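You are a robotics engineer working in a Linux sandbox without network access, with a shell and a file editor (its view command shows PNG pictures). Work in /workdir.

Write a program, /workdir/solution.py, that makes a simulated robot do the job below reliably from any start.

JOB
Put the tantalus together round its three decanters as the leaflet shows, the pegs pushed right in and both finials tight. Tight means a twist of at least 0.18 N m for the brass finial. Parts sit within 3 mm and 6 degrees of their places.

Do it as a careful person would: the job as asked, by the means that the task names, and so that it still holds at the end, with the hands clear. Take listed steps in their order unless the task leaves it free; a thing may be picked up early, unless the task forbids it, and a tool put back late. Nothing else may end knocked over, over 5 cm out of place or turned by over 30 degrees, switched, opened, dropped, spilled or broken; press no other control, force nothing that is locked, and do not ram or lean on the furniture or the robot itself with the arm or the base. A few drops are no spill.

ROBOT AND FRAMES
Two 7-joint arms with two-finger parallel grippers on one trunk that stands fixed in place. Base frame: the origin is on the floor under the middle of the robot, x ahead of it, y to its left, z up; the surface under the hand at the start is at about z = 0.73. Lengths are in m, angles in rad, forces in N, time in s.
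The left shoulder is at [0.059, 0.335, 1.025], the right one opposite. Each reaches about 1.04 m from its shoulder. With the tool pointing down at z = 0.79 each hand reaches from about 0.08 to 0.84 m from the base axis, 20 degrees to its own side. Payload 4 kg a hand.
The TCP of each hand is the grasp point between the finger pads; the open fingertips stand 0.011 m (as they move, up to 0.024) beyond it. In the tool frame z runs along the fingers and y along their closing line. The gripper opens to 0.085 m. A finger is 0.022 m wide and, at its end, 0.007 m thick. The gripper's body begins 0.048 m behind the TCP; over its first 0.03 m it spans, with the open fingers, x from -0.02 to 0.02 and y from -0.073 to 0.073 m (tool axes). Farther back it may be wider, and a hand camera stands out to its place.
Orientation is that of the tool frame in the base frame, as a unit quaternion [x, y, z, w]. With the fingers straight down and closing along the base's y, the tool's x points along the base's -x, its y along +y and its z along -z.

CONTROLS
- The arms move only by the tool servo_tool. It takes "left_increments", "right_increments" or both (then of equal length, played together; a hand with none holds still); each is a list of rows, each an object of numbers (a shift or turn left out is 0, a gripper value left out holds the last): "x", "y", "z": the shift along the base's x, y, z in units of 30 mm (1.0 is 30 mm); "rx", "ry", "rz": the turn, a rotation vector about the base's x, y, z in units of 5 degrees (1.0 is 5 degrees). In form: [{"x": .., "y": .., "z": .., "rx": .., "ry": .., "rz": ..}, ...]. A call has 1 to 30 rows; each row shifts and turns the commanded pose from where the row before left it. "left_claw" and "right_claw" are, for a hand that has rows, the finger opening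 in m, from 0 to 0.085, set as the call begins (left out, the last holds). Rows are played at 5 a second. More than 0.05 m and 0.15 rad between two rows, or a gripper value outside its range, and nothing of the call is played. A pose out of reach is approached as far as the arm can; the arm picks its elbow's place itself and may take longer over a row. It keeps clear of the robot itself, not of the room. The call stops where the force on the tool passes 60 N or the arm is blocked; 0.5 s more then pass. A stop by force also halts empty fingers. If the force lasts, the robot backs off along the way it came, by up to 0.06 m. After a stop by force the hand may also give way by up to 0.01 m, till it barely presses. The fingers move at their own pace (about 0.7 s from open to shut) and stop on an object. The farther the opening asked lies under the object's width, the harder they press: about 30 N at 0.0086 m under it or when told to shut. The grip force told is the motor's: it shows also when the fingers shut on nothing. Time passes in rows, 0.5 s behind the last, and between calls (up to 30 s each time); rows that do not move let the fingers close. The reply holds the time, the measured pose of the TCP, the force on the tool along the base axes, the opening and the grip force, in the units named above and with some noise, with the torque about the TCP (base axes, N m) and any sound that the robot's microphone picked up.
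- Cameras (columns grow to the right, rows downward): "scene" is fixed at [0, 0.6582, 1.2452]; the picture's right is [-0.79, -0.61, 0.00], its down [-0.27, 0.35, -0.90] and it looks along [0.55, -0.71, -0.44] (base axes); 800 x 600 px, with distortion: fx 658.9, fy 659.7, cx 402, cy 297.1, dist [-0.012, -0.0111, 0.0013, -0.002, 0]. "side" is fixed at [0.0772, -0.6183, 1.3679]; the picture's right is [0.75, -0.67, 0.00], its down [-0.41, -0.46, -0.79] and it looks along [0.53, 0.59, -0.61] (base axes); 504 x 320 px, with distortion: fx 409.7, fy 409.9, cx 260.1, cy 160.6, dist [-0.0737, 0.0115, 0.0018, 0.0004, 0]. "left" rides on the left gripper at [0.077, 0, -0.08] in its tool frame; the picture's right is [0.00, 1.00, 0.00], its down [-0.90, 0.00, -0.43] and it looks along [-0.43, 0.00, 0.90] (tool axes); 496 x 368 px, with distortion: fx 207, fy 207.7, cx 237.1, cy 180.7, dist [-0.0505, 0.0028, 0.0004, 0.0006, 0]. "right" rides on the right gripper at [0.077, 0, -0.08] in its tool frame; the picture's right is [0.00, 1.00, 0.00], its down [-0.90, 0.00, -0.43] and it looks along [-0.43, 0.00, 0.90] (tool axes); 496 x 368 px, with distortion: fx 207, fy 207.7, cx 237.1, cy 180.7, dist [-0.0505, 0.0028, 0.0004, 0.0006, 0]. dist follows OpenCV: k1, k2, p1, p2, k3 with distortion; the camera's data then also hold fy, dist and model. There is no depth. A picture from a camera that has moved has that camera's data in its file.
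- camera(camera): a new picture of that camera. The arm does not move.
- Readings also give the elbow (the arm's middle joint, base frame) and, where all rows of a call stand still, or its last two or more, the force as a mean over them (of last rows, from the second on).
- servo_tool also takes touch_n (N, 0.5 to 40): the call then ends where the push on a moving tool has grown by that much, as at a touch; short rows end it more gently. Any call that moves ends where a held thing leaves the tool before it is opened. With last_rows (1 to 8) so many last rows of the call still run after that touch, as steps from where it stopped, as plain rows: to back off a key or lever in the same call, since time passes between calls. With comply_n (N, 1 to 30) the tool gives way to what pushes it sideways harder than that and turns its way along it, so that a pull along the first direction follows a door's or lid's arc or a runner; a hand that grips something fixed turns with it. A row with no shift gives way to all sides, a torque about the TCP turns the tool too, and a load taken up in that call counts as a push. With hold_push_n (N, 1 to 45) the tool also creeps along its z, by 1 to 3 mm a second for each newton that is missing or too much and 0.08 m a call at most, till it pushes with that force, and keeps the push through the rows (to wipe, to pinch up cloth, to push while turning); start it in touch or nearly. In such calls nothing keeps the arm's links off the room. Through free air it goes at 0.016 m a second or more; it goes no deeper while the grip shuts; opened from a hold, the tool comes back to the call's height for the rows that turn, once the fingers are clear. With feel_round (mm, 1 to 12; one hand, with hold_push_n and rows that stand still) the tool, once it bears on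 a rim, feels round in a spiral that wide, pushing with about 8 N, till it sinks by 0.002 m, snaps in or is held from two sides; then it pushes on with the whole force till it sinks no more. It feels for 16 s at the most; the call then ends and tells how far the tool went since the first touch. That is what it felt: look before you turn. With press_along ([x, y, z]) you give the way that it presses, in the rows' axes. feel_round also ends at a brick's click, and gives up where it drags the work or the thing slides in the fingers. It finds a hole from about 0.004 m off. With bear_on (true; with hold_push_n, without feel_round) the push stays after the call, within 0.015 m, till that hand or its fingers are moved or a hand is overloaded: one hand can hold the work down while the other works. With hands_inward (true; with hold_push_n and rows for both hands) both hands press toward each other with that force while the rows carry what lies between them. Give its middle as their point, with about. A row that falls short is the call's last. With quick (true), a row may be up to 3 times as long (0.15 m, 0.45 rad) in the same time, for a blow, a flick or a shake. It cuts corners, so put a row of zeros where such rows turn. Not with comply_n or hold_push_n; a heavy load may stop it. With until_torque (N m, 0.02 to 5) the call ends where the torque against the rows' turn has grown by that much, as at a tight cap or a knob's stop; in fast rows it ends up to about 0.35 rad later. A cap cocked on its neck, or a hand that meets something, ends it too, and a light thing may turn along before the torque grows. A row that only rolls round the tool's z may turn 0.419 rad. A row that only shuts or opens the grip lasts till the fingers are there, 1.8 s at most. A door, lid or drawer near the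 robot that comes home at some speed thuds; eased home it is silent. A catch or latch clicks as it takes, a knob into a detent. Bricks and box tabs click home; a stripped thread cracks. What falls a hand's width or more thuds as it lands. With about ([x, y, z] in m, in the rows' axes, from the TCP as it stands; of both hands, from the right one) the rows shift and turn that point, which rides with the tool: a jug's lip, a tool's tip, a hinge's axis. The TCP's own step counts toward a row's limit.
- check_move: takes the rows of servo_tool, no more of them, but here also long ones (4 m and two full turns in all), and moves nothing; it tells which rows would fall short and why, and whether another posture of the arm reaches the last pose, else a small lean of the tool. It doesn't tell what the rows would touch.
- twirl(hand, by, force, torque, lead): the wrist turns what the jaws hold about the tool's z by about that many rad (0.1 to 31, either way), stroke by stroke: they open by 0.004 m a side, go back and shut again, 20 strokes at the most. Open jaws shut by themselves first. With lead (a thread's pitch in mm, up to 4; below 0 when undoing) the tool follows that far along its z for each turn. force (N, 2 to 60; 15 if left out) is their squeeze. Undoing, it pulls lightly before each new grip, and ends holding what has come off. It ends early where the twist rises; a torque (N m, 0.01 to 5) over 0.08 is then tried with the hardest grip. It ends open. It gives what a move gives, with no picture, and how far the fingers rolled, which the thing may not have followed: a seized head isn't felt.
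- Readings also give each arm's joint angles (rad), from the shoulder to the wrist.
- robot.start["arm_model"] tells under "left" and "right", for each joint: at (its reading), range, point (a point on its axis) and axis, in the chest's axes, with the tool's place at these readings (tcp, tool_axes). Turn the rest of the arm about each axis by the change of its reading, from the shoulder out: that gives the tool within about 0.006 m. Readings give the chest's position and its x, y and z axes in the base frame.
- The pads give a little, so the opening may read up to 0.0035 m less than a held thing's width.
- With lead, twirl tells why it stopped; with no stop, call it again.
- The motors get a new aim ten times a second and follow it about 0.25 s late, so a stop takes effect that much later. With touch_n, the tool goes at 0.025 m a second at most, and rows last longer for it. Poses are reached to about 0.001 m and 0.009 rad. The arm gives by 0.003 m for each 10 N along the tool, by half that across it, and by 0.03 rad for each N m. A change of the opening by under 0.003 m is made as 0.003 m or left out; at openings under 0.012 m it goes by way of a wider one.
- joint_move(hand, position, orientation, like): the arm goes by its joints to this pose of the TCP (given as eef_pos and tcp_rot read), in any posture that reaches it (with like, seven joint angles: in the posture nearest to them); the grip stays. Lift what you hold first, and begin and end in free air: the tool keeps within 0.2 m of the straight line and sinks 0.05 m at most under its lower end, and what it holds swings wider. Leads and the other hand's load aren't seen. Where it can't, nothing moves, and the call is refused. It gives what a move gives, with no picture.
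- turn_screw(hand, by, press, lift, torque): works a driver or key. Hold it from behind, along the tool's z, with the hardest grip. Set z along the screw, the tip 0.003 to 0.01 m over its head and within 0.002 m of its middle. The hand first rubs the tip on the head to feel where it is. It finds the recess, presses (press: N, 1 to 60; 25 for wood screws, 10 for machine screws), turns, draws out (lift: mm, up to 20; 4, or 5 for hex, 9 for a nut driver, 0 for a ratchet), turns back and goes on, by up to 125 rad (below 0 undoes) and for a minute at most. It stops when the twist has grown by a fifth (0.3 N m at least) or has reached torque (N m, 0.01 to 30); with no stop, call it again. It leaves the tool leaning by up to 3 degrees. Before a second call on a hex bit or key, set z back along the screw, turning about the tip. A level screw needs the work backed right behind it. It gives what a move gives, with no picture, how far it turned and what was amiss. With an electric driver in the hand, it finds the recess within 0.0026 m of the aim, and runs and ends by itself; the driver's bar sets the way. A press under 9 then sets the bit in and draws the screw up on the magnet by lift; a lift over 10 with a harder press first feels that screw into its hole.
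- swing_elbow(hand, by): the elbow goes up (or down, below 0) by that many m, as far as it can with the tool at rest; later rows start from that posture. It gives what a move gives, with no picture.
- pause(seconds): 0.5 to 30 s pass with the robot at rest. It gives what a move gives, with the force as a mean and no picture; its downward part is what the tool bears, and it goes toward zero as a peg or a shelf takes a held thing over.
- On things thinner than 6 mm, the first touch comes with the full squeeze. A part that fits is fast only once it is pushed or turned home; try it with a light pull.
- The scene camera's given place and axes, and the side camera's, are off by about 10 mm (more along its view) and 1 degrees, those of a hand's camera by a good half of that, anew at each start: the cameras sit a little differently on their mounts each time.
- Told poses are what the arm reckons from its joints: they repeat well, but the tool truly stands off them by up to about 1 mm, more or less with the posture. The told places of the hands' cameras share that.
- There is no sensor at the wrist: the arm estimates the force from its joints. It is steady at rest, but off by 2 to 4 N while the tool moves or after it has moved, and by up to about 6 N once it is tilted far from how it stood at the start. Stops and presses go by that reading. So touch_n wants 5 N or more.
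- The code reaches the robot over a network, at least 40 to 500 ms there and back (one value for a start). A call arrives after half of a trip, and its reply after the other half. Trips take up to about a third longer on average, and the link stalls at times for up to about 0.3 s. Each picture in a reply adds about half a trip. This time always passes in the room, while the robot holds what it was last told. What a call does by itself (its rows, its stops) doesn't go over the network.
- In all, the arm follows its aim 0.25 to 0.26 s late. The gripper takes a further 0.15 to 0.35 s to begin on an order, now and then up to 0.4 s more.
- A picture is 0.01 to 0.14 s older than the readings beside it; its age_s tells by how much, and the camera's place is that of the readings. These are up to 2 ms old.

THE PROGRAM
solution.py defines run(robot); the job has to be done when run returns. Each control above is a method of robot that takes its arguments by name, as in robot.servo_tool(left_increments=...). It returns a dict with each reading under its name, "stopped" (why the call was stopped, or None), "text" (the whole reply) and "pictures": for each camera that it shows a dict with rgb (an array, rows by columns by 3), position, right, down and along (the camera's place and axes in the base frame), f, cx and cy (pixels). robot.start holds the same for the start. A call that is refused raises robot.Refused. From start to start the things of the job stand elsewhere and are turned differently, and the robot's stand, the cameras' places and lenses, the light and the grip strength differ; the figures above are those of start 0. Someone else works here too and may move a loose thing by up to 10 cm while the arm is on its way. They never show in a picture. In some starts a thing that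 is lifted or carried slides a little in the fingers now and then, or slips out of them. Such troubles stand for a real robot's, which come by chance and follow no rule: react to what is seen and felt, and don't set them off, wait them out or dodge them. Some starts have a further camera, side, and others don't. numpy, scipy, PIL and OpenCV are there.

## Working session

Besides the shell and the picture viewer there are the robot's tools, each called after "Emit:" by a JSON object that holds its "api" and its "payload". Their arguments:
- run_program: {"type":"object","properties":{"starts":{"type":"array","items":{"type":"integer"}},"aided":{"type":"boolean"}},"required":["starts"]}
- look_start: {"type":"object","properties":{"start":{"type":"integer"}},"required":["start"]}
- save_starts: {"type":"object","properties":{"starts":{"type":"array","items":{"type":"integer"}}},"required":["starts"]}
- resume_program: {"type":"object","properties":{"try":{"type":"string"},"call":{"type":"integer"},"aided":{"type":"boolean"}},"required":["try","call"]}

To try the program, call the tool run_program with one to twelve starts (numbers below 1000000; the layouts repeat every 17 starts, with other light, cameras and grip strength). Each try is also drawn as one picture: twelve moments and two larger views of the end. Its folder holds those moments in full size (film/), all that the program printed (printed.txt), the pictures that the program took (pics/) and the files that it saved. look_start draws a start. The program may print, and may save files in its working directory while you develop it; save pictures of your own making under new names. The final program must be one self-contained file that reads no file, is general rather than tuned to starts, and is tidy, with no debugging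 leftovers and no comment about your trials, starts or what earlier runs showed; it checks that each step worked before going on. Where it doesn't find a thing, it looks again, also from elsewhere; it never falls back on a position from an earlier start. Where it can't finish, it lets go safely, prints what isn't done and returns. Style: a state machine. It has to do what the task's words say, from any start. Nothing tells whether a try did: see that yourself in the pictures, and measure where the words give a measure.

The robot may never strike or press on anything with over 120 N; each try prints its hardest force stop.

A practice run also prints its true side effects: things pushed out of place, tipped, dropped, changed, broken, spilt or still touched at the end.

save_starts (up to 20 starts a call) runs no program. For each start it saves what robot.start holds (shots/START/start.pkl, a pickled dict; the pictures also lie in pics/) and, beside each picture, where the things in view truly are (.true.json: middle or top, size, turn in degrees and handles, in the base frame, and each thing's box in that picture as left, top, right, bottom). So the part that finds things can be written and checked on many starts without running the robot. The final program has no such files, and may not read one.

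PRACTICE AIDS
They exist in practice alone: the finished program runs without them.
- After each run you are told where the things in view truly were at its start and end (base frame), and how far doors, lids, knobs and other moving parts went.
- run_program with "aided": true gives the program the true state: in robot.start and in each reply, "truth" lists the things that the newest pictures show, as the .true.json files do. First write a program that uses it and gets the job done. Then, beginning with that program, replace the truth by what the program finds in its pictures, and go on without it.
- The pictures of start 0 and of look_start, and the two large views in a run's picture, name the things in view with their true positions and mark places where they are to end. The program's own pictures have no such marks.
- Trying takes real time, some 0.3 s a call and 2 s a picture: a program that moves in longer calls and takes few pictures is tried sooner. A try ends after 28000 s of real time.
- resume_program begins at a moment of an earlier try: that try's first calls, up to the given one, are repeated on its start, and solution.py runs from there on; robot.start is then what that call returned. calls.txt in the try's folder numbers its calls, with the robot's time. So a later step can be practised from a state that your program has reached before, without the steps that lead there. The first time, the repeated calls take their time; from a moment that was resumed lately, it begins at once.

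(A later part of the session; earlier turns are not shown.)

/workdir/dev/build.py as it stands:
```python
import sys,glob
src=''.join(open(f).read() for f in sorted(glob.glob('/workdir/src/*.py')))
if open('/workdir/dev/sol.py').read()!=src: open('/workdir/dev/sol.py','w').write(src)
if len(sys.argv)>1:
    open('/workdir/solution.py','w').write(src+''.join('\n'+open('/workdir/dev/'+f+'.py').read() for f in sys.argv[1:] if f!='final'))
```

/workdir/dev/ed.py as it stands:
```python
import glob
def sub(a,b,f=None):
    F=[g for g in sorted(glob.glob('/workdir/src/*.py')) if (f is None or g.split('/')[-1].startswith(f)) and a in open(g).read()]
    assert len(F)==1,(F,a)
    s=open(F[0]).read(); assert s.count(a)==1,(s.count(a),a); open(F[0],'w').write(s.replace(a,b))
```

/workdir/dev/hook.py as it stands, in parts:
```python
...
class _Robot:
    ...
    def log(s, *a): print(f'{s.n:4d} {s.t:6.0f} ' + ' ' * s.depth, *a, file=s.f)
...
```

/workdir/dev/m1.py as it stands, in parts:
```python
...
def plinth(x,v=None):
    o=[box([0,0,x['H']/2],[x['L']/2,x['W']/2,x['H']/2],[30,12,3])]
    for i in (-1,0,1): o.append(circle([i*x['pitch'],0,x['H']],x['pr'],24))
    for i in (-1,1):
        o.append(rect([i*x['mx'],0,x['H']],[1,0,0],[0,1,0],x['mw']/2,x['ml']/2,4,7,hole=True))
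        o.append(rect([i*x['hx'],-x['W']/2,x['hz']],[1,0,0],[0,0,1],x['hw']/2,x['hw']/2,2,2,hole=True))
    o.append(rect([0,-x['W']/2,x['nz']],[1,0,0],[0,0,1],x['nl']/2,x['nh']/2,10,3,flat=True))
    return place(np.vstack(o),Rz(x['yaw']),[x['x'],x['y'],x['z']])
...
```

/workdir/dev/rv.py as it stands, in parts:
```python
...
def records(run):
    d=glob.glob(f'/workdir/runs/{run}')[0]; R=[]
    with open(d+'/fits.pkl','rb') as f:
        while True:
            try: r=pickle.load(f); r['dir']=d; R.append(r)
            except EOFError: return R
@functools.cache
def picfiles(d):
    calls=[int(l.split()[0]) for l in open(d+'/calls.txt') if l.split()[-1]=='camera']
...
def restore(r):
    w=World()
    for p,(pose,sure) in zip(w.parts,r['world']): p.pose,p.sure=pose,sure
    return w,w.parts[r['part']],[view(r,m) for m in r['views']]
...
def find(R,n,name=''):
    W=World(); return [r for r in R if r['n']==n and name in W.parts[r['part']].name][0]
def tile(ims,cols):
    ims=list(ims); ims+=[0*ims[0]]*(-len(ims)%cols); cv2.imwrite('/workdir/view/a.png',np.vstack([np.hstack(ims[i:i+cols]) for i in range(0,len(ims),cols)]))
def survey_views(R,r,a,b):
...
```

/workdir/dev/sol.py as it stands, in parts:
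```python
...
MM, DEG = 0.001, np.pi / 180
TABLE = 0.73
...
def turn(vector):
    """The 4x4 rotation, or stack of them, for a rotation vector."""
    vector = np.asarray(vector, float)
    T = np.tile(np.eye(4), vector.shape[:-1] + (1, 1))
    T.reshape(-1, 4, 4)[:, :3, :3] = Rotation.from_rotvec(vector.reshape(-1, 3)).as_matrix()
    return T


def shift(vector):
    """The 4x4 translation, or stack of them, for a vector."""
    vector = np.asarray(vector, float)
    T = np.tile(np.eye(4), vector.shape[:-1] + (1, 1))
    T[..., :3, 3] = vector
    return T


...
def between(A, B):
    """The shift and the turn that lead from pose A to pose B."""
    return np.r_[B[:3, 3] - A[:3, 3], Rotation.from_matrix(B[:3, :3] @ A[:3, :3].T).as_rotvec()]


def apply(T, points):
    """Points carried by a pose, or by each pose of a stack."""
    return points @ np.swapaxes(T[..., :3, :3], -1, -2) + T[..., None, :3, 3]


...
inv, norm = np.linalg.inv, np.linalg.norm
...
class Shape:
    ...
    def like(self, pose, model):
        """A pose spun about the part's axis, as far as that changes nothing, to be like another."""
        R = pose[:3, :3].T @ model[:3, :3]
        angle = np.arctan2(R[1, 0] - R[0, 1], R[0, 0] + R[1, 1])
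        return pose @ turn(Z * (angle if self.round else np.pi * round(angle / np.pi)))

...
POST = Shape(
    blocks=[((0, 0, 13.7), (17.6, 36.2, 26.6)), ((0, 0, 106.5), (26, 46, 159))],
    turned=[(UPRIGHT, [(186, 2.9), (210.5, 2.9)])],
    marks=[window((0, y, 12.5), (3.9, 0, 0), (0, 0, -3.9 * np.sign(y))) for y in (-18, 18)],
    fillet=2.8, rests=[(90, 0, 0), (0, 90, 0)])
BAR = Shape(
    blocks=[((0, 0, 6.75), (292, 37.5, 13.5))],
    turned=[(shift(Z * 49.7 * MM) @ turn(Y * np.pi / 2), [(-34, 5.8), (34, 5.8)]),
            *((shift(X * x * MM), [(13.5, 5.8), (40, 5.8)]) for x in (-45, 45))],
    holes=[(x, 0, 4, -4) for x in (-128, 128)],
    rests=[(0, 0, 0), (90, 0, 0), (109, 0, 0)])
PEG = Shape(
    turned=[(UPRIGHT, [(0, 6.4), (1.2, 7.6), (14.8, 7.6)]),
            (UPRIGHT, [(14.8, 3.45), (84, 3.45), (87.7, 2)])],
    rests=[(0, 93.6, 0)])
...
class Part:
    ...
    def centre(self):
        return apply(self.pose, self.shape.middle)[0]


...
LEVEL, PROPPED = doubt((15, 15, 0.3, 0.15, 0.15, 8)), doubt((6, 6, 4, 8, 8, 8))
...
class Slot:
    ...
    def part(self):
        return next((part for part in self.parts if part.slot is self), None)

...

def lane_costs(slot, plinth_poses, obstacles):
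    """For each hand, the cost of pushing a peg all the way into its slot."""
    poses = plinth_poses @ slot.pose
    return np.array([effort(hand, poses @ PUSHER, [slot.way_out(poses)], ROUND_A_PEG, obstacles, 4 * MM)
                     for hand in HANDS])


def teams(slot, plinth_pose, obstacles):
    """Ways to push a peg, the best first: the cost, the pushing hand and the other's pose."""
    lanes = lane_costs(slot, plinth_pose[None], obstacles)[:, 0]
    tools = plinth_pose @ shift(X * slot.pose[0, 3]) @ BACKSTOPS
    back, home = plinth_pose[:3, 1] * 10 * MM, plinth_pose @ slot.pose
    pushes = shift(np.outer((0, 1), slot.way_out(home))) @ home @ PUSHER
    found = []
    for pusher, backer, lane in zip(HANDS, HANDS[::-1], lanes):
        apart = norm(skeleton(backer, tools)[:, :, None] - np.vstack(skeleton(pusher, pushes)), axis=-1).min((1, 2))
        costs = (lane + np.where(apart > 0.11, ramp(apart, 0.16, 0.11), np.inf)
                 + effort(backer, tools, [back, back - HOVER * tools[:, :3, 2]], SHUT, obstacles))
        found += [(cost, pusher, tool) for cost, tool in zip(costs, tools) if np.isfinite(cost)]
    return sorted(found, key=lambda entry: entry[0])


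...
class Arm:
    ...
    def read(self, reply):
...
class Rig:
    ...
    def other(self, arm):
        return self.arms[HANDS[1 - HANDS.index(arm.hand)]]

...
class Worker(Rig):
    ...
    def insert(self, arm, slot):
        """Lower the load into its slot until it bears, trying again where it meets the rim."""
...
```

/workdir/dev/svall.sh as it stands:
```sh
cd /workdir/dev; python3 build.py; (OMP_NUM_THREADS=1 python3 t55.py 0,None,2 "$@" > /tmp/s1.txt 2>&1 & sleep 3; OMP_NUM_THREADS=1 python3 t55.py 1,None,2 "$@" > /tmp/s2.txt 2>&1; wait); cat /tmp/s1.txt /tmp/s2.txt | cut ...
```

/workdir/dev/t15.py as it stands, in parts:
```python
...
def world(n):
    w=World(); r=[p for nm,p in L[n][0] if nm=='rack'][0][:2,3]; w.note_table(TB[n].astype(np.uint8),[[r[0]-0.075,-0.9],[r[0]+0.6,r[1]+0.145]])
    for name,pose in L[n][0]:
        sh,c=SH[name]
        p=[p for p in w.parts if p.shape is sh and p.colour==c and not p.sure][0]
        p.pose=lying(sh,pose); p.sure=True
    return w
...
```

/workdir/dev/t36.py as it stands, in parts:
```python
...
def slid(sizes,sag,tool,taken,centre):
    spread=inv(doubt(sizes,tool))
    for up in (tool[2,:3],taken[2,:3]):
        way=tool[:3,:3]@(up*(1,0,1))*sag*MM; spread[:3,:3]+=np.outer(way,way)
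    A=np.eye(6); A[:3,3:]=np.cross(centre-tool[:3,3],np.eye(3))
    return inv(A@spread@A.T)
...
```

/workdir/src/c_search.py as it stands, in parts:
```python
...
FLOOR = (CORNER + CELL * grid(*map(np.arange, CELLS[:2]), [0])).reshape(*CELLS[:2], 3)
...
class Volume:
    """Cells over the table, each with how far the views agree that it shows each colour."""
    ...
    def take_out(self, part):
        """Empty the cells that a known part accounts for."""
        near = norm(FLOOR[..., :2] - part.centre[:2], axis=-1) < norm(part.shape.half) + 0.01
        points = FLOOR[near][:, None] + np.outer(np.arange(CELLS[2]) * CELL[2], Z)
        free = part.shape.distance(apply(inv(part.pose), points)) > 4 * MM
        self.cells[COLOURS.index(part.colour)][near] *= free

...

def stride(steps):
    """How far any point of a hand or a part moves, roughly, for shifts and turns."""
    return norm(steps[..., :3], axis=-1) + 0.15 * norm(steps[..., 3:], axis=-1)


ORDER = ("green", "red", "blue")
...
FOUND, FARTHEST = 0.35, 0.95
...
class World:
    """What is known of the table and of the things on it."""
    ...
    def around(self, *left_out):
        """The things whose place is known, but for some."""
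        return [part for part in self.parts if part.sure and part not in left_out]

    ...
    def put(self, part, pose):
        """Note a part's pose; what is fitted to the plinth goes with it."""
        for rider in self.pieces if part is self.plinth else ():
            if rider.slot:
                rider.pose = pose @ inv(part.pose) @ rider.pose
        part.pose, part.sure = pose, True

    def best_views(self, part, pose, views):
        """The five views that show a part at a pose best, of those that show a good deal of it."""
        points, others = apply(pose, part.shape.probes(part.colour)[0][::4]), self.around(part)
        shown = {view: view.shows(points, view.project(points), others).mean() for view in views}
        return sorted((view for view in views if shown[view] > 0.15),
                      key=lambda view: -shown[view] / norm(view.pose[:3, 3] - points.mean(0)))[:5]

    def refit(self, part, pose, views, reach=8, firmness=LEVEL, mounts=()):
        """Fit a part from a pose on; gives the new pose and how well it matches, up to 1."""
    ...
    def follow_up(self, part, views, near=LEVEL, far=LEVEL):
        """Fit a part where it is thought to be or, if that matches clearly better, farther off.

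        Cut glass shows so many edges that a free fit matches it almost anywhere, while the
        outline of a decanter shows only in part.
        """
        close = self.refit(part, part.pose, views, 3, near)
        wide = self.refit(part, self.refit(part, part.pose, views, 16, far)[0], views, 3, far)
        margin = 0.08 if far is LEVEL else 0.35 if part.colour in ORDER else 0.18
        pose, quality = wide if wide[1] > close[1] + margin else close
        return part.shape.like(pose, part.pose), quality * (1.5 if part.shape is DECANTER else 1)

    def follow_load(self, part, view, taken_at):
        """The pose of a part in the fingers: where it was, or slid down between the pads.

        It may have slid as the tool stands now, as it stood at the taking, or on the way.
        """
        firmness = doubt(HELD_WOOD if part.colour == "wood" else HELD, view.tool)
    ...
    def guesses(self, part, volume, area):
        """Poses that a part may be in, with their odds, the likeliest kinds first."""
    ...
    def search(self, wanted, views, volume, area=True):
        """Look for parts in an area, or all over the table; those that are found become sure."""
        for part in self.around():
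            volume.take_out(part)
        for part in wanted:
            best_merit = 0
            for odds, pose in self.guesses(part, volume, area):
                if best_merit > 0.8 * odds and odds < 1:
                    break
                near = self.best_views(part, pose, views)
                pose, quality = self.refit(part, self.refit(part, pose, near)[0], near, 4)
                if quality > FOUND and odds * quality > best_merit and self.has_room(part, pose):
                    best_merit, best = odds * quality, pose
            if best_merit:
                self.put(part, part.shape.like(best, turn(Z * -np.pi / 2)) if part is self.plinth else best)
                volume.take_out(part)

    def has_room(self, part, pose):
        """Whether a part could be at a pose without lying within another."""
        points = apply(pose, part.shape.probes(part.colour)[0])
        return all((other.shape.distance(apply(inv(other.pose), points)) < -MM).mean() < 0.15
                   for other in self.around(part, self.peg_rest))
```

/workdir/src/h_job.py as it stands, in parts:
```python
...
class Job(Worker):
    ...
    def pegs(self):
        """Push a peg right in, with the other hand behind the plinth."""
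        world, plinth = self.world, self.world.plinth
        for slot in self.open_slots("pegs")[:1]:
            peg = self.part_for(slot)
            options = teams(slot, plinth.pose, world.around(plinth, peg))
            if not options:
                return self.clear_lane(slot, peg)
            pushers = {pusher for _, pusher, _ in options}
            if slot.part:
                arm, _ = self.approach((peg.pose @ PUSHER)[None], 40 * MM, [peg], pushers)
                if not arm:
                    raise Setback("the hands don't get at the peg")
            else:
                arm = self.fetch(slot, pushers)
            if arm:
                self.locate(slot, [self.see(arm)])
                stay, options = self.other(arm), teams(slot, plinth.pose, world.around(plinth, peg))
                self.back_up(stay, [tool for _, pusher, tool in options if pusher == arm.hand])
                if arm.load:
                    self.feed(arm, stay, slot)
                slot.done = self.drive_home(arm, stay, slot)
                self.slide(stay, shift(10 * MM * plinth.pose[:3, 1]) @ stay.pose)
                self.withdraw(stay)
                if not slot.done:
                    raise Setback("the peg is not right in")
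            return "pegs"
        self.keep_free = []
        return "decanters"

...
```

```bash
cd /workdir && sed -n '293,420p' runs/023_start27/log.txt | grep "take \|SETBACK\|MOVE_PLINTH\|short\|back_up" | cut -c1-165; python3 - <<'EOF'
import re,glob,numpy as np
G={};B={}
for f in sorted(glob.glob('/workdir/runs/02[1-3]*/log.txt')):
    L=open(f).read().split('\n')
    for i,l in enumerate(L):
        m=re.search(r'fit (?:\w+ )?(plinth|post|bar|peg|finial|stopper|decanter) q (\S+) x(\d).*err \[(.*?)\] tilt (\S+)',l)
        if m and not ('start23' in f and int(l.split()[0])>1200) and '021_start14' not in f:
            e=[float(x) for x in m[4].split()]; d=(e[0]**2+e[1]**2)**.5
            k=m[1]+('/slot' if '-> out' in L[i+1] else '')
            (B if d>8 else G).setdefault(k,[]).append(float(m[2]))
for k in sorted(G): print(k,len(G[k]),sorted(G[k])[:7],np.median(G[k]),'BAD',sorted(B.get(k,[]))[-6:])
EOF
```

```text
 480    761   SETBACK the hands don't get at the peg
 514    813   take peg left [438. -42. 762.  15. -21.  -3.] -> [ 549. -173.  764.   -0.  -20.    5.] 
 535    841   back_up 
 645   1010   take red decanter left [558. 212. 867.   0. -15.  30.] -> [610. -36. 887.   0. -15.  32.] 
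bar 89 [0.56, 0.56, 0.56, 0.57, 0.57, 0.58, 0.58] 0.67 BAD [0.0, 0.07, 0.3, 0.35]
bar/slot 17 [0.41, 0.55, 0.59, 0.62, 0.64, 0.65, 0.65] 0.66 BAD []
decanter 142 [0.35, 0.38, 0.42, 0.53, 0.55, 0.58, 0.63] 1.15 BAD []
decanter/slot 53 [0.32, 0.39, 0.45, 0.55, 0.6, 0.6, 0.67] 0.96 BAD []
finial 143 [0.45, 0.49, 0.51, 0.51, 0.52, 0.55, 0.56] 0.75 BAD [0.3]
finial/slot 81 [0.07, 0.39, 0.41, 0.47, 0.51, 0.53, 0.55] 0.76 BAD []
peg 104 [0.45, 0.56, 0.66, 0.7, 0.7, 0.72, 0.73] 0.87 BAD []
peg/slot 86 [0.3, 0.35, 0.35, 0.38, 0.43, 0.44, 0.45] 0.76 BAD []
plinth 398 [0.74, 0.75, 0.75, 0.77, 0.77, 0.78, 0.78] 0.95 BAD [0.1, 0.39, 0.45, 0.47, 0.51, 0.55]
post 117 [0.44, 0.57, 0.66, 0.66, 0.66, 0.68, 0.68] 0.81 BAD [0.42, 0.53, 0.53, 0.55, 0.56, 0.58]
post/slot 34 [0.83, 0.83, 0.83, 0.84, 0.84, 0.85, 0.88] 0.915 BAD []
stopper 163 [0.45, 0.51, 0.51, 0.53, 0.56, 0.56, 0.56] 0.77 BAD [0.0]
stopper/slot 51 [0.45, 0.5, 0.53, 0.54, 0.55, 0.58, 0.58] 0.77 BAD []
```

```bash
cd /workdir/dev && cat > e5.py <<'EOF'
from ed import sub
sub('''        Cut glass shows so many edges that a free fit matches it almost anywhere, while the
        outline of a decanter shows only in part.
        """
        close = self.refit(part, part.pose, views, 3, near)
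        wide = self.refit(part, self.refit(part, part.pose, views, 16, far)[0], views, 3, far)
        margin = 0.08 if far is LEVEL else 0.35 if part.colour in ORDER else 0.18
        pose, quality = wide if wide[1] > close[1] + margin else close
''','''        Cut glass shows so many edges that a free fit matches it almost anywhere, while the
        outline of a decanter shows only in part. A long part that has been shifted along
        itself still half matches where it was.
        """
        def wide_fit(start):
            return self.refit(part, self.refit(part, start, views, 16, far)[0], views, 3, far)

        margin = 0.08 if far is LEVEL else 0.35 if part.colour in ORDER else 0.18
        fits = [(*self.refit(part, part.pose, views, 3, near), 0), (*wide_fit(part.pose), margin)]
        if far is LEVEL and part.colour == "wood" and fits[1][1] < 0.75:
            along = np.outer(np.linspace(-0.1, 0.1, 12), part.pose[:3, part.shape.half.argmax()] * (1, 1, 0))
            fits += [(*wide_fit(start), 0.2) for start in shift(along) @ part.pose]
        pose, quality, _ = max(fits, key=lambda fit: fit[1] - fit[2])
''')
sub('''def lane_costs(slot, plinth_poses, obstacles):''','''def lane_costs(slot, plinth_poses, obstacles, least_gap=4 * MM):''')
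sub('''ROUND_A_PEG, obstacles, 4 * MM)
''','''ROUND_A_PEG, obstacles, least_gap)
''')
sub('''def teams(slot, plinth_pose, obstacles):''','''def teams(slot, plinth_pose, obstacles, least_gap=4 * MM):''')
sub('''lane_costs(slot, plinth_pose[None], obstacles)[:, 0]''','''lane_costs(slot, plinth_pose[None], obstacles, least_gap)[:, 0]''')
sub('''                stay, options = self.other(arm), teams(slot, plinth.pose, world.around(plinth, peg))''',
'''                stay, options = self.other(arm), teams(slot, plinth.pose, world.around(plinth, peg), 1.5 * MM)''')
EOF
python3 e5.py; cat > t58.py <<'EOF'
from rv import *
N=0
for d in sorted(glob.glob('/workdir/runs/02[123]_*')):
    R=records(os.path.basename(d)); W=World()
    for r in R:
        if r['kind']=='follow' and W.parts[r['part']].colour=='wood' and np.array_equal(r['extra'][1],LEVEL) and r['quality']<0.8 and not ('start23' in d and r['n']>1200):
            w,p,V=restore(r); p.pose=r['prior']; pose,q=w.follow_up(p,V); N+=1
            if stride(between(pose,r['pose']))>3*MM or r['quality']<0.56:
                e=lambda P:min([norm(apply(P,p.shape.middle)[0]-t['centre']) for t in r['truth'] if p.name in t['name']],default=np.nan)/MM
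                print(d[-10:],r['n'],p.name,f"{r['quality']:.2f} e{e(r['pose']):.0f} -> {q:.2f} e{e(pose):.0f}")
print(N)
EOF
time python3 t58.py
```

```text
21_start14 108 post 0.45 e266 -> 0.45 e266
21_start14 113 post 0.52 e265 -> 0.52 e265
21_start14 119 post 0.42 e265 -> 0.42 e265
21_start15 110 bar 0.79 e404 -> 0.24 e401
21_start15 587 post 0.42 e202 -> 0.00 e204
21_start15 593 post 0.35 e201 -> 0.01 e202
021_start2 111 bar 0.79 e297 -> 0.24 e301
021_start2 147 post 0.44 e1 -> 0.43 e1
021_start4 582 post 0.63 e234 -> 0.00 e235
021_start4 585 post 0.53 e234 -> 0.00 e234
021_start4 601 post 0.66 e134 -> 0.00 e134
021_start5 182 bar 0.74 e263 -> 0.14 e263
021_start5 561 post 0.73 e145 -> 0.00 e144
021_start9 597 post 0.76 e195 -> 0.14 e196
22_start14 190 bar 0.73 e199 -> 0.20 e200
22_start15 107 bar 0.66 e132 -> 0.33 e132
22_start15 113 bar 0.71 e132 -> 0.30 e131
22_start17 169 bar 0.71 e333 -> 0.05 e336
22_start20 478 bar 0.77 e190 -> 0.12 e194
22_start20 967 plinth 0.10 e11 -> 0.08 e9
22_start20 1335 post 0.75 e186 -> 0.00 e187
22_start24 178 bar 0.66 e247 -> 0.11 e244
22_start24 185 bar 0.76 e247 -> 0.03 e247
23_start27 147 post 0.00 e60 -> 0.00 e60
23_start27 185 post 0.42 e24 -> 0.42 e24
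23_start27 190 post 0.42 e24 -> 0.42 e24
23_start27 232 post 0.55 e14 -> 0.89 e1
23_start27 238 post 0.53 e15 -> 0.79 e1
23_start27 257 post 0.58 e16 -> 0.93 e1
23_start27 261 post 0.53 e18 -> 0.93 e2
23_start27 267 post 0.56 e18 -> 0.90 e2
23_start27 277 plinth 0.39 e31 -> 0.00 e31
23_start27 284 plinth 0.47 e29 -> 0.00 e31
23_start27 289 plinth 0.51 e25 -> 0.00 e29
23_start27 292 plinth 0.45 e25 -> 0.00 e25
23_start27 305 plinth 0.55 e17 -> 0.00 e25
23_start30 638 post 0.68 e189 -> 0.00 e189
23_start30 644 post 0.79 e189 -> 0.03 e189
23_start33 162 bar 0.74 e172 -> 0.10 e173
23_start33 168 bar 0.69 e172 -> 0.10 e175
23_start40 113 bar 0.80 e371 -> 0.18 e369
92
real	1m1.872s
user	1m0.401s
sys	0m1.098s
```

```bash
cd /workdir/dev && python3 - <<'EOF'
s=open('rv.py').read()
s=s.replace("""            except EOFError: return R
""","""            except EOFError: return R
            if len(r['world'])==17: r['world'].insert(4,(None,False)); r['part']+=r['part']>=4
""")
open('rv.py','w').write(s)
EOF
time python3 t58.py
```

```text
21_start14 108 post 0.45 e266 -> 0.45 e266
21_start14 113 post 0.52 e265 -> 0.52 e265
21_start14 119 post 0.42 e265 -> 0.42 e265
021_start2 147 post 0.44 e1 -> 0.43 e1
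021_start2 818 bar 0.07 e77 -> 0.29 e22
021_start4 78 bar 0.35 e69 -> 0.35 e69
021_start9 81 bar 0.30 e65 -> 0.30 e65
22_start18 819 bar 0.56 e2 -> 0.56 e2
22_start20 105 bar 0.56 e1 -> 0.56 e1
22_start20 967 plinth 0.10 e11 -> 0.10 e11
23_start27 147 post 0.00 e60 -> 0.00 e60
23_start27 185 post 0.42 e24 -> 0.42 e24
23_start27 190 post 0.42 e24 -> 0.42 e24
23_start27 232 post 0.55 e14 -> 0.89 e1
23_start27 238 post 0.53 e15 -> 0.79 e1
23_start27 257 post 0.58 e16 -> 0.93 e1
23_start27 261 post 0.53 e18 -> 0.93 e2
23_start27 267 post 0.56 e18 -> 0.90 e2
23_start27 277 plinth 0.39 e31 -> 0.81 e1
23_start27 284 plinth 0.47 e29 -> 0.97 e1
23_start27 289 plinth 0.51 e25 -> 0.99 e1
23_start27 292 plinth 0.45 e25 -> 0.99 e1
23_start27 305 plinth 0.55 e17 -> 0.99 e1
23_start30 80 bar 0.00 e53 -> 0.00 e53
165
real	1m33.464s
user	1m31.639s
sys	0m1.585s
```

```bash
cd /workdir/dev && sed -n '94,116p' ../runs/023_start27/log.txt | cut -c1-100; cat > t59.py <<'EOF'
from rv import *
R=records('023_start27'); r=find(R,147,'post'); w,p,_=restore(r); p.sure=False; w.top=np.array([[0.39,-0.9],[1.08,0.35]])
V=survey_views(R,r,148,181); print([v.n for v in V]); V4=V[:4]
vol=Volume(V4); [vol.take_out(q) for q in w.around()]
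area=norm(FLOOR[...,:2]-p.centre[:2],axis=-1)<0.2
for odds,pose in w.guesses(p,vol,area):
    near=w.best_views(p,pose,V4); P,q=w.refit(p,w.refit(p,pose,near)[0],near,4)
    print(odds,apply(pose,POST.middle)[0]/MM,pose[:3,2],'->',apply(P,POST.middle)[0]/MM,round(q,2),len(near),w.has_room(p,P))
print([t for t in r['truth'] if 'post' in t['name']])
tile([v.rgb[...,::-1] for v in V4]+[np.dstack([v.colours[...,0]]*3) for v in V4],4)
EOF
python3 t59.py
```

```text
 147    234  RECOVER cpu 26
 151    243   go r [ 430 -470 1050    0    0  280] n2 5s twist 272/300 bend 1.32 q [-1.206, 0.497, -
 151    243  REVIEW cpu 26
 151    243  SEEK cpu 26
 151    243   look_round 
 152    245    SWING right [-1.21, 0.5, -1.3, 1.57, 0.48, 1.44, 1.61] -> [-0.78, 0.26, -0.54, 1.59, 
 154    248    go r [ 625 -282  948    0  -25  330] n2 3s twist 283/299 bend 0.75 q [-0.127, 0.569, 
 156    250    SWING right [-0.13, 0.57, -0.57, 1.62, 0.83, 0.9, 1.8] -> [-0.05, 0.54, -0.44, 1.62, 
 159    260    go r [ 663 -419  948    0  -25   60] n3 10s twist 98/91 bend 1.17 q [-0.216, 0.733, 0
 162    264    go r [ 663 -420  948  -25    0  150] n2 4s twist 180/181 bend 1.17 q [-0.396, 0.731, 
 165    270    go r [ 662 -244  948    0  -25  300] n3 7s twist 263/269 bend 1.18 q [0.223, 0.744, -
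 166    270    -> 4 views
 166    270   look_round 
 168    276    go r [ 636 -328  833    0    0  330] n2 5s twist 311/330 bend 1.01 q [-0.281, 0.908, 
 170    277    SWING right [-0.28, 0.91, -0.56, 1.28, 0.49, 1.09, 2.28] -> [-0.14, 0.85, -0.28, 1.29
 173    285    go r [ 636 -328  833    0    0  120] n2 8s twist 141/119 bend 1.01 q [0.316, 0.887, 0
 175    287    SWING right [0.32, 0.89, 0.62, 1.32, -0.53, 1.11, -0.68] -> [0.18, 0.84, 0.35, 1.31, 
 177    289    go r [ 636 -328  833    0    0  150] n2 2s twist 158/150 bend 1.01 q [0.117, 0.829, 0
 180    293    go r [ 636 -327  833    0    0  240] n2 4s twist 233/239 bend 1.01 q [-0.093, 0.841, 
 181    293    -> 4 views
 181    293  SEEK cpu 29
 181    293  MAKE_ROOM cpu 29
 181    293  POSTS cpu 30
[155, 160, 163, 166, 169, 174, 178, 181]
1 [ 713.61 -332.29  753.  ] [ 0.94 -0.34  0.  ] -> [ 716.45 -329.95  753.  ] 0.23 4 True
1 [ 635. -325.  753.] [-0.9   0.43  0.  ] -> [ 635.6  -327.89  753.  ] 0.59 4 True
1 [ 655. -335.  753.] [-0.9   0.43  0.  ] -> [ 657.49 -334.34  753.  ] 0.4 4 True
1 [ 655. -335.  753.] [ 0.9  -0.43  0.  ] -> [ 657.12 -333.56  753.  ] 0.39 4 True
1 [ 630. -325.  753.] [ 0.9  -0.43  0.  ] -> [ 633.52 -327.17  753.  ] 0.55 4 True
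1 [ 675. -340.  753.] [ 0.9  -0.43  0.  ] -> [ 676.78 -342.05  753.  ] 0.57 4 True
0.75 [ 650. -325.  743.] [ 0.93 -0.37  0.  ] -> [ 653.16 -330.87  743.  ] 0.47 4 True
0.75 [ 670. -335.  743.] [ 0.93 -0.37  0.  ] -> [ 663.21 -334.29  743.  ] 0.45 4 True
0.75 [ 630. -320.  743.] [ 0.93 -0.37  0.  ] -> [ 629.38 -322.27  743.  ] 0.36 4 True
0.65 [ 635.  -150.   786.7] [-0.25 -0.97  0.  ] -> [ 634.52 -145.03  786.83] 0.29 4 True
0.65 [ 605.  -165.   786.7] [-0.59 -0.81  0.  ] -> [ 604.56 -167.28  786.65] 0.26 3 True
0.65 [ 635.  -160.   776.7] [-0.31 -0.95  0.  ] -> [ 635.55 -156.19  776.61] 0.26 4 True
0.65 [ 605.  -165.   776.7] [-0.73 -0.68  0.  ] -> [ 597.85 -160.81  776.74] 0.25 3 True
[{'name': 'end post', 'centre': [0.641, 0.103, 0.842], 'size': [0.026, 0.046, 0.211], 'yaw': 80.0, 'tilt': 0, 'foot_top_z': [0.737, 0.948]}, {'name': 'end post', 'centre': [0.656, -0.334, 0.753], 'size': [0.026, 0.046, 0.211], 'yaw': 71.0, 'tilt': 90, 'foot_top_z': [0.73, 0.776]}]
```

View /workdir/view/a.png

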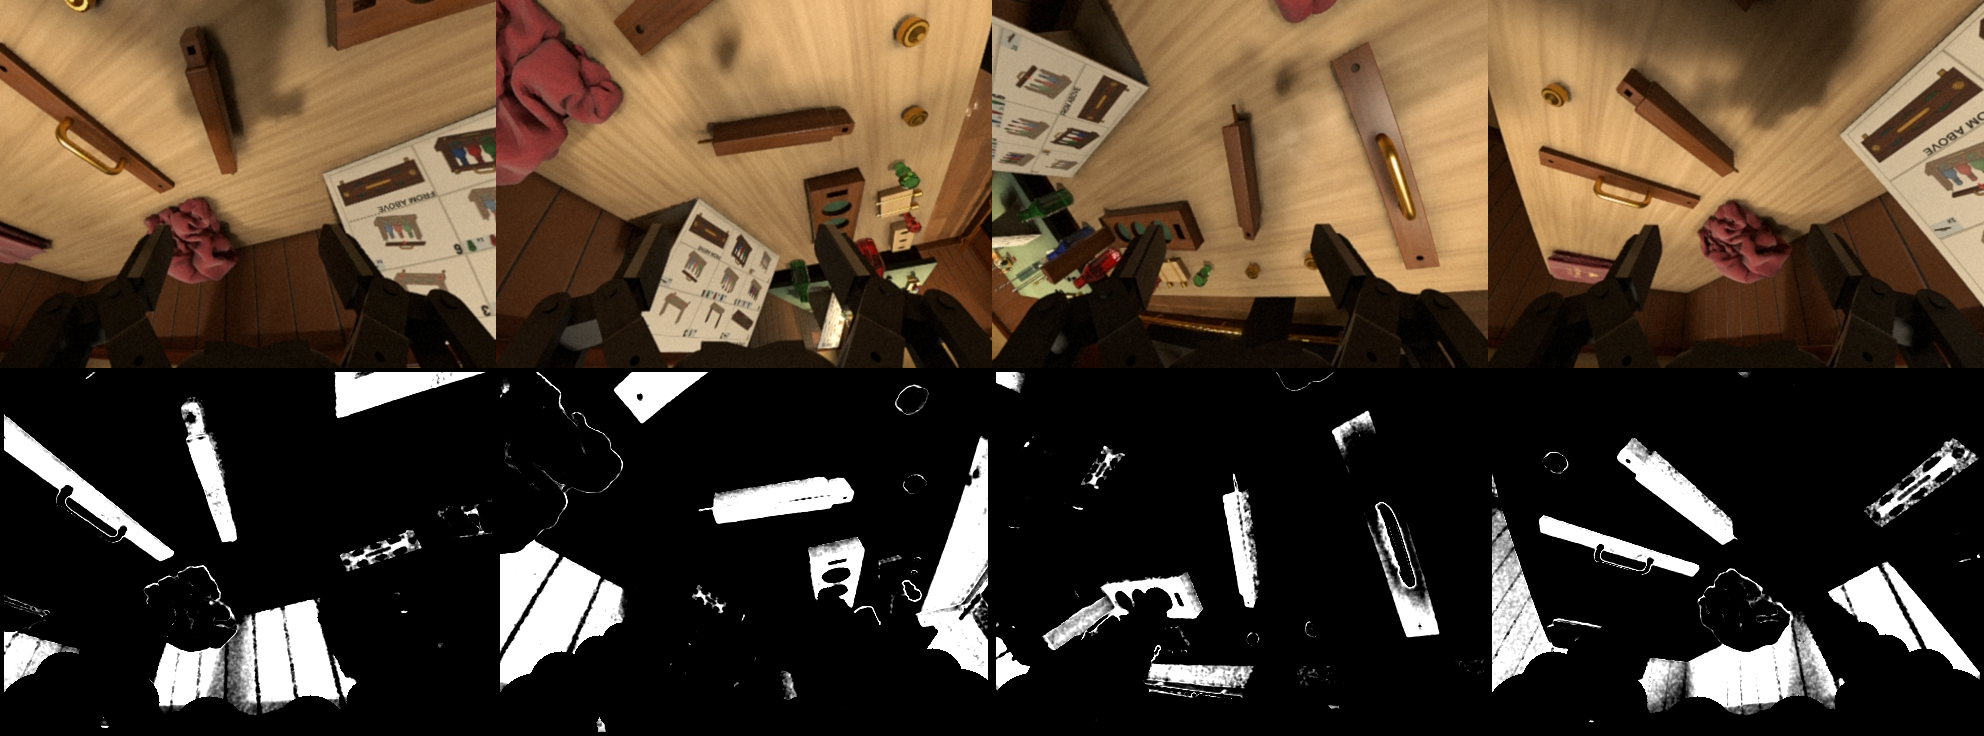

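```bash
cd /workdir/dev && cat >> t59.py <<'EOF'
print('----')
for yaw in (-15,-19,-22,-25.5,-29):
  for dx in (0,0.008):
    pose=shift((0.656+dx,-0.334,TABLE))@turn(Z*yaw*DEG)@POST.rests[0]
    P,q1=w.refit(p,pose,V4); P2,q=w.refit(p,P,V4,4); P3,q3=w.refit(p,w.refit(p,P2,V4)[0],V4,4)
    print(yaw,dx,pose[:3,2],[(apply(T,POST.middle)[0][:2]/MM,round(np.arctan2(T[1,2],T[0,2])/DEG,1)) for T in (P,P3)],round(q1,2),round(q,2),round(q3,2))
print([round(w.refit(p,shift((0.656,-0.334,TABLE))@turn(Z*-19*DEG)@POST.rests[0],[v])[1],2) for v in V])
print(POST.rests[0], [t for t in find(R,185,'post')['truth'] if 'post' in t['name']])
EOF
python3 t59.py | sed -n '/----/,$p' | sed 's/np.float64//g; s/array//g'
```

```text
----
-15 0 [-0.26 -0.97  0.  ] [(([ 656.09, -337.42]), (-105.9)), (([ 657.54, -337.94]), (-106.8))] 0.12 0.11 0.11
-15 0.008 [-0.26 -0.97  0.  ] [(([ 663.95, -333.88]), (-104.7)), (([ 663.37, -334.55]), (-104.2))] 0.11 0.12 0.11
-19 0 [-0.33 -0.95  0.  ] [(([ 656.9 , -333.64]), (-111.3)), (([ 654.05, -333.09]), (-113.3))] 0.12 0.1 0.14
-19 0.008 [-0.33 -0.95  0.  ] [(([ 660.77, -334.54]), (-108.7)), (([ 661.03, -335.37]), (-108.5))] 0.12 0.1 0.1
-22 0 [-0.37 -0.93  0.  ] [(([ 654.05, -333.25]), (-113.3)), (([ 654.02, -333.1 ]), (-113.3))] 0.14 0.14 0.13
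-22 0.008 [-0.37 -0.93  0.  ] [(([ 667.29, -332.87]), (-110.8)), (([ 668.95, -329.38]), (-112.4))] 0.11 0.12 0.13
-25.5 0 [-0.43 -0.9   0.  ] [(([ 654.87, -332.93]), (-114.7)), (([ 653.99, -333.09]), (-113.3))] 0.11 0.13 0.14
-25.5 0.008 [-0.43 -0.9   0.  ] [(([ 663.3 , -331.59]), (-117.4)), (([ 665.14, -330.08]), (-118.9))] 0.1 0.11 0.12
-29 0 [-0.48 -0.87  0.  ] [(([ 655.5 , -333.43]), (-118.8)), (([ 655.03, -333.5 ]), (-118.5))] 0.12 0.11 0.11
-29 0.008 [-0.48 -0.87  0.  ] [(([ 664.1 , -333.32]), (-120.1)), (([ 664.36, -333.7 ]), (-121.0))] 0.12 0.12 0.11
[(0.11), (0.12), (0.12), (0.15), (0.05), (0.06), (0.07), (0.09)]
[[ 1.    0.    0.    0.  ]
 [ 0.    0.   -1.    0.11]
 [ 0.    1.    0.    0.02]
 [ 0.    0.    0.    1.  ]] [{'name': 'end post', 'centre': [0.641, 0.103, 0.842], 'size': [0.026, 0.046, 0.211], 'yaw': 80.0, 'tilt': 0, 'foot_top_z': [0.737, 0.948]}, {'name': 'end post', 'centre': [0.656, -0.334, 0.753], 'size': [0.026, 0.046, 0.211], 'yaw': 71.0, 'tilt': 90, 'foot_top_z': [0.73, 0.776]}]
```

```bash
cd /workdir/dev && sed -i 's/turn(Z\*yaw\*DEG)/turn(Z*(yaw+90)*DEG)/; s/turn(Z\*-19\*DEG)/turn(Z*71*DEG)/; /^print(POST.rests/d' t59.py && python3 t59.py | sed -n '/----/,$p' | sed 's/np.float64//g; s/array//g'; sed -n '/def probes/,/^    def [a-z]*(self, [a-z]*, near/p' ../src/a_geometry.py | head -30
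```

```text
----
-15 0 [ 0.97 -0.26  0.  ] [(([ 655.84, -334.87]), (-19.0)), (([ 655.86, -334.88]), (-19.0))] 0.81 0.82 0.82
-15 0.008 [ 0.97 -0.26  0.  ] [(([ 655.91, -334.89]), (-19.0)), (([ 655.86, -334.88]), (-19.0))] 0.82 0.82 0.82
-19 0 [ 0.95 -0.33  0.  ] [(([ 655.86, -334.87]), (-19.0)), (([ 655.86, -334.88]), (-19.0))] 0.82 0.82 0.82
-19 0.008 [ 0.95 -0.33  0.  ] [(([ 655.87, -334.88]), (-19.0)), (([ 655.86, -334.87]), (-19.0))] 0.82 0.82 0.82
-22 0 [ 0.93 -0.37  0.  ] [(([ 655.86, -334.88]), (-19.0)), (([ 655.86, -334.88]), (-19.0))] 0.82 0.82 0.82
-22 0.008 [ 0.93 -0.37  0.  ] [(([ 657.16, -335.33]), (-19.0)), (([ 655.86, -334.88]), (-19.0))] 0.78 0.82 0.82
-25.5 0 [ 0.9  -0.43  0.  ] [(([ 657.77, -332.64]), (-24.1)), (([ 655.86, -334.88]), (-19.0))] 0.39 0.39 0.82
-25.5 0.008 [ 0.9  -0.43  0.  ] [(([ 661.35, -333.61]), (-24.2)), (([ 655.86, -334.88]), (-19.0))] 0.4 0.38 0.82
-29 0 [ 0.87 -0.48  0.  ] [(([ 657.62, -333.61]), (-28.1)), (([ 658.6 , -330.02]), (-27.2))] 0.34 0.34 0.33
-29 0.008 [ 0.87 -0.48  0.  ] [(([ 661.55, -333.28]), (-27.7)), (([ 659.  , -330.45]), (-26.0))] 0.33 0.34 0.36
[(0.84), (0.87), (0.81), (0.95), (0.93), (0.74), (0.84), (0.71)]
    def probes(self, colour):
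        """Points that show the part's colour, and points close by that should not."""
        points = np.random.default_rng(0).uniform(self.low - 0.015, self.high + 0.015, (20000, 3))
        gap = self.distance(points)
        for x, y, radius, _ in self.holes:
            gap[norm(points[:, :2] - (x, y), axis=1) < radius] = 9 * MM
        inside = points[gap < -min(3 * MM, self.half.min() / 4)]
        around = points[abs(gap - 9 * MM) < 4 * MM]
        if colour == "seam":
            inside = self.fixed_edges[self.fixed_edges[:, 2] > self.high[2] - MM, :3]
            around = np.vstack([inside * (0.6, 0.3, 1), inside * (1.5, 1.25, 1)])
        if colour == "paper":
            inside = grid([0], np.linspace(-0.2, 0.2, 41), (0.008, 0.018, 0.04))
            around = np.vstack([inside[::3] - (0.012, 0, 0.012), grid([0], (-0.22, 0.22), [0.01] * 10)])
        return inside[:160], around[:200]

    def like(self, pose, model):
        """A pose spun about the part's axis, as far as that changes nothing, to be like another."""
        R = pose[:3, :3].T @ model[:3, :3]
        angle = np.arctan2(R[1, 0] - R[0, 1], R[0, 0] + R[1, 1])
        return pose @ turn(Z * (angle if self.round else np.pi * round(angle / np.pi)))

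    def spheres(self, frame=UPRIGHT):
        """The skin as spheres of no size, in a frame that is given in the part's own."""
        return np.c_[apply(inv(frame), self.skin), np.zeros(len(self.skin))]

    def edges(self, eye):
        """The edge samples for an eye at the given place in the part's frame."""
        edges = rounded(self.fixed_edges, self.fillets, eye)
        return np.vstack([edges, outline(self.clouds, eye)]) if self.clouds else edges
```

```bash
cd /workdir/dev && cat > e6.py <<'EOF'
from ed import sub
sub('''def stride(steps):''','''def slid(shape, pose, shifts):
    """A pose shifted level along the shape's length, by each of some amounts."""
    return shift(np.outer(shifts, pose[:3, shape.half.argmax()] * (1, 1, 0))) @ pose


def stride(steps):''')
sub('''            along = np.outer(np.linspace(-0.1, 0.1, 12), part.pose[:3, part.shape.half.argmax()] * (1, 1, 0))
            fits += [(*wide_fit(start), 0.2) for start in shift(along) @ part.pose]
''','''            fits += [(*wide_fit(start), 0.2) for start in slid(part.shape, part.pose, np.linspace(-0.1, 0.1, 12))]
''')
sub('''            best_merit = 0
            for odds, pose in self.guesses(part, volume, area):
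                if best_merit > 0.8 * odds and odds < 1:
                    break
                near = self.best_views(part, pose, views)
                pose, quality = self.refit(part, self.refit(part, pose, near)[0], near, 4)
                if quality > FOUND and odds * quality > best_merit and self.has_room(part, pose):
                    best_merit, best = odds * quality, pose
            if best_merit:
                self.put(part, part.shape.like(best, turn(Z * -np.pi / 2)) if part is self.plinth else best)
                volume.take_out(part)
''','''            odds, pose = self.best_guess(part, self.guesses(part, volume, area), views)
            if odds and part.shape in (POST, BAR, PEG):
                middle = shift(apply(pose, part.shape.middle)[0])
                ways, shifts = (pose, middle @ turn(Z * np.pi) @ inv(middle) @ pose), np.arange(-2, 3) * 11 * MM
                rivals = [(odds, start) for way in ways for start in slid(part.shape, way, shifts)]
                odds, pose = self.best_guess(part, rivals, views)
            if odds:
                self.put(part, part.shape.like(pose, turn(Z * -np.pi / 2)) if part is self.plinth else pose)
                volume.take_out(part)

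    def best_guess(self, part, guesses, views):
        """The odds and the fitted pose of the guess that matches best; odds of 0 if none does."""
        best, best_merit = (0, None), 0
        for odds, pose in guesses:
            if best_merit > 0.8 * odds and odds < min(1, best[0]):
                break
            near = self.best_views(part, pose, views)
            for pixels in (8, 8, 4):
                pose, quality = self.refit(part, pose, near, pixels)
            if quality > FOUND and odds * quality > best_merit and self.has_room(part, pose):
                best, best_merit = (odds, pose), odds * quality
        return best
''')
EOF
python3 e6.py; cat >> t59.py <<'EOF'
print('===='); w.search([p],V4,Volume(V4),area); print(p.centre/MM,p.pose[:3,2])
EOF
python3 t59.py | tail -1; time bash svall.sh '02[123]_*'
```

```text
[ 655.86 -334.88  753.  ] [ 0.95 -0.33  0.  ]
021_start14 [-95. 355.] peg e1 q0.53
021_start15 [-100.  355.] 
021_start2 [-95. 360.] 
021_start4 [-100.  355.] 
021_start5 [-100.  355.] 
021_start9 [-105.  355.] 
022_start14 [-95. 355.] peg e1 q0.52
022_start15 [-100.  355.] 
022_start17 [-95. 355.] 
022_start18 [-100.  350.] 
022_start20 [-100.  360.] 
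022_start23 [-100.  355.] 
022_start24 [-100.  355.] 
022_start25 [-95. 360.] 
023_start22 [-105.  360.] 
023_start27 [-100.  355.] 
023_start28 [-95. 370.] 
023_start29 [-90. 360.] 
023_start30 [-95. 360.] 
023_start33 [-90. 360.] 
023_start37 [-100.  355.] 
023_start40 [-95. 360.] 
real	7m36.504s
user	14m49.780s
sys	0m1.128s
```

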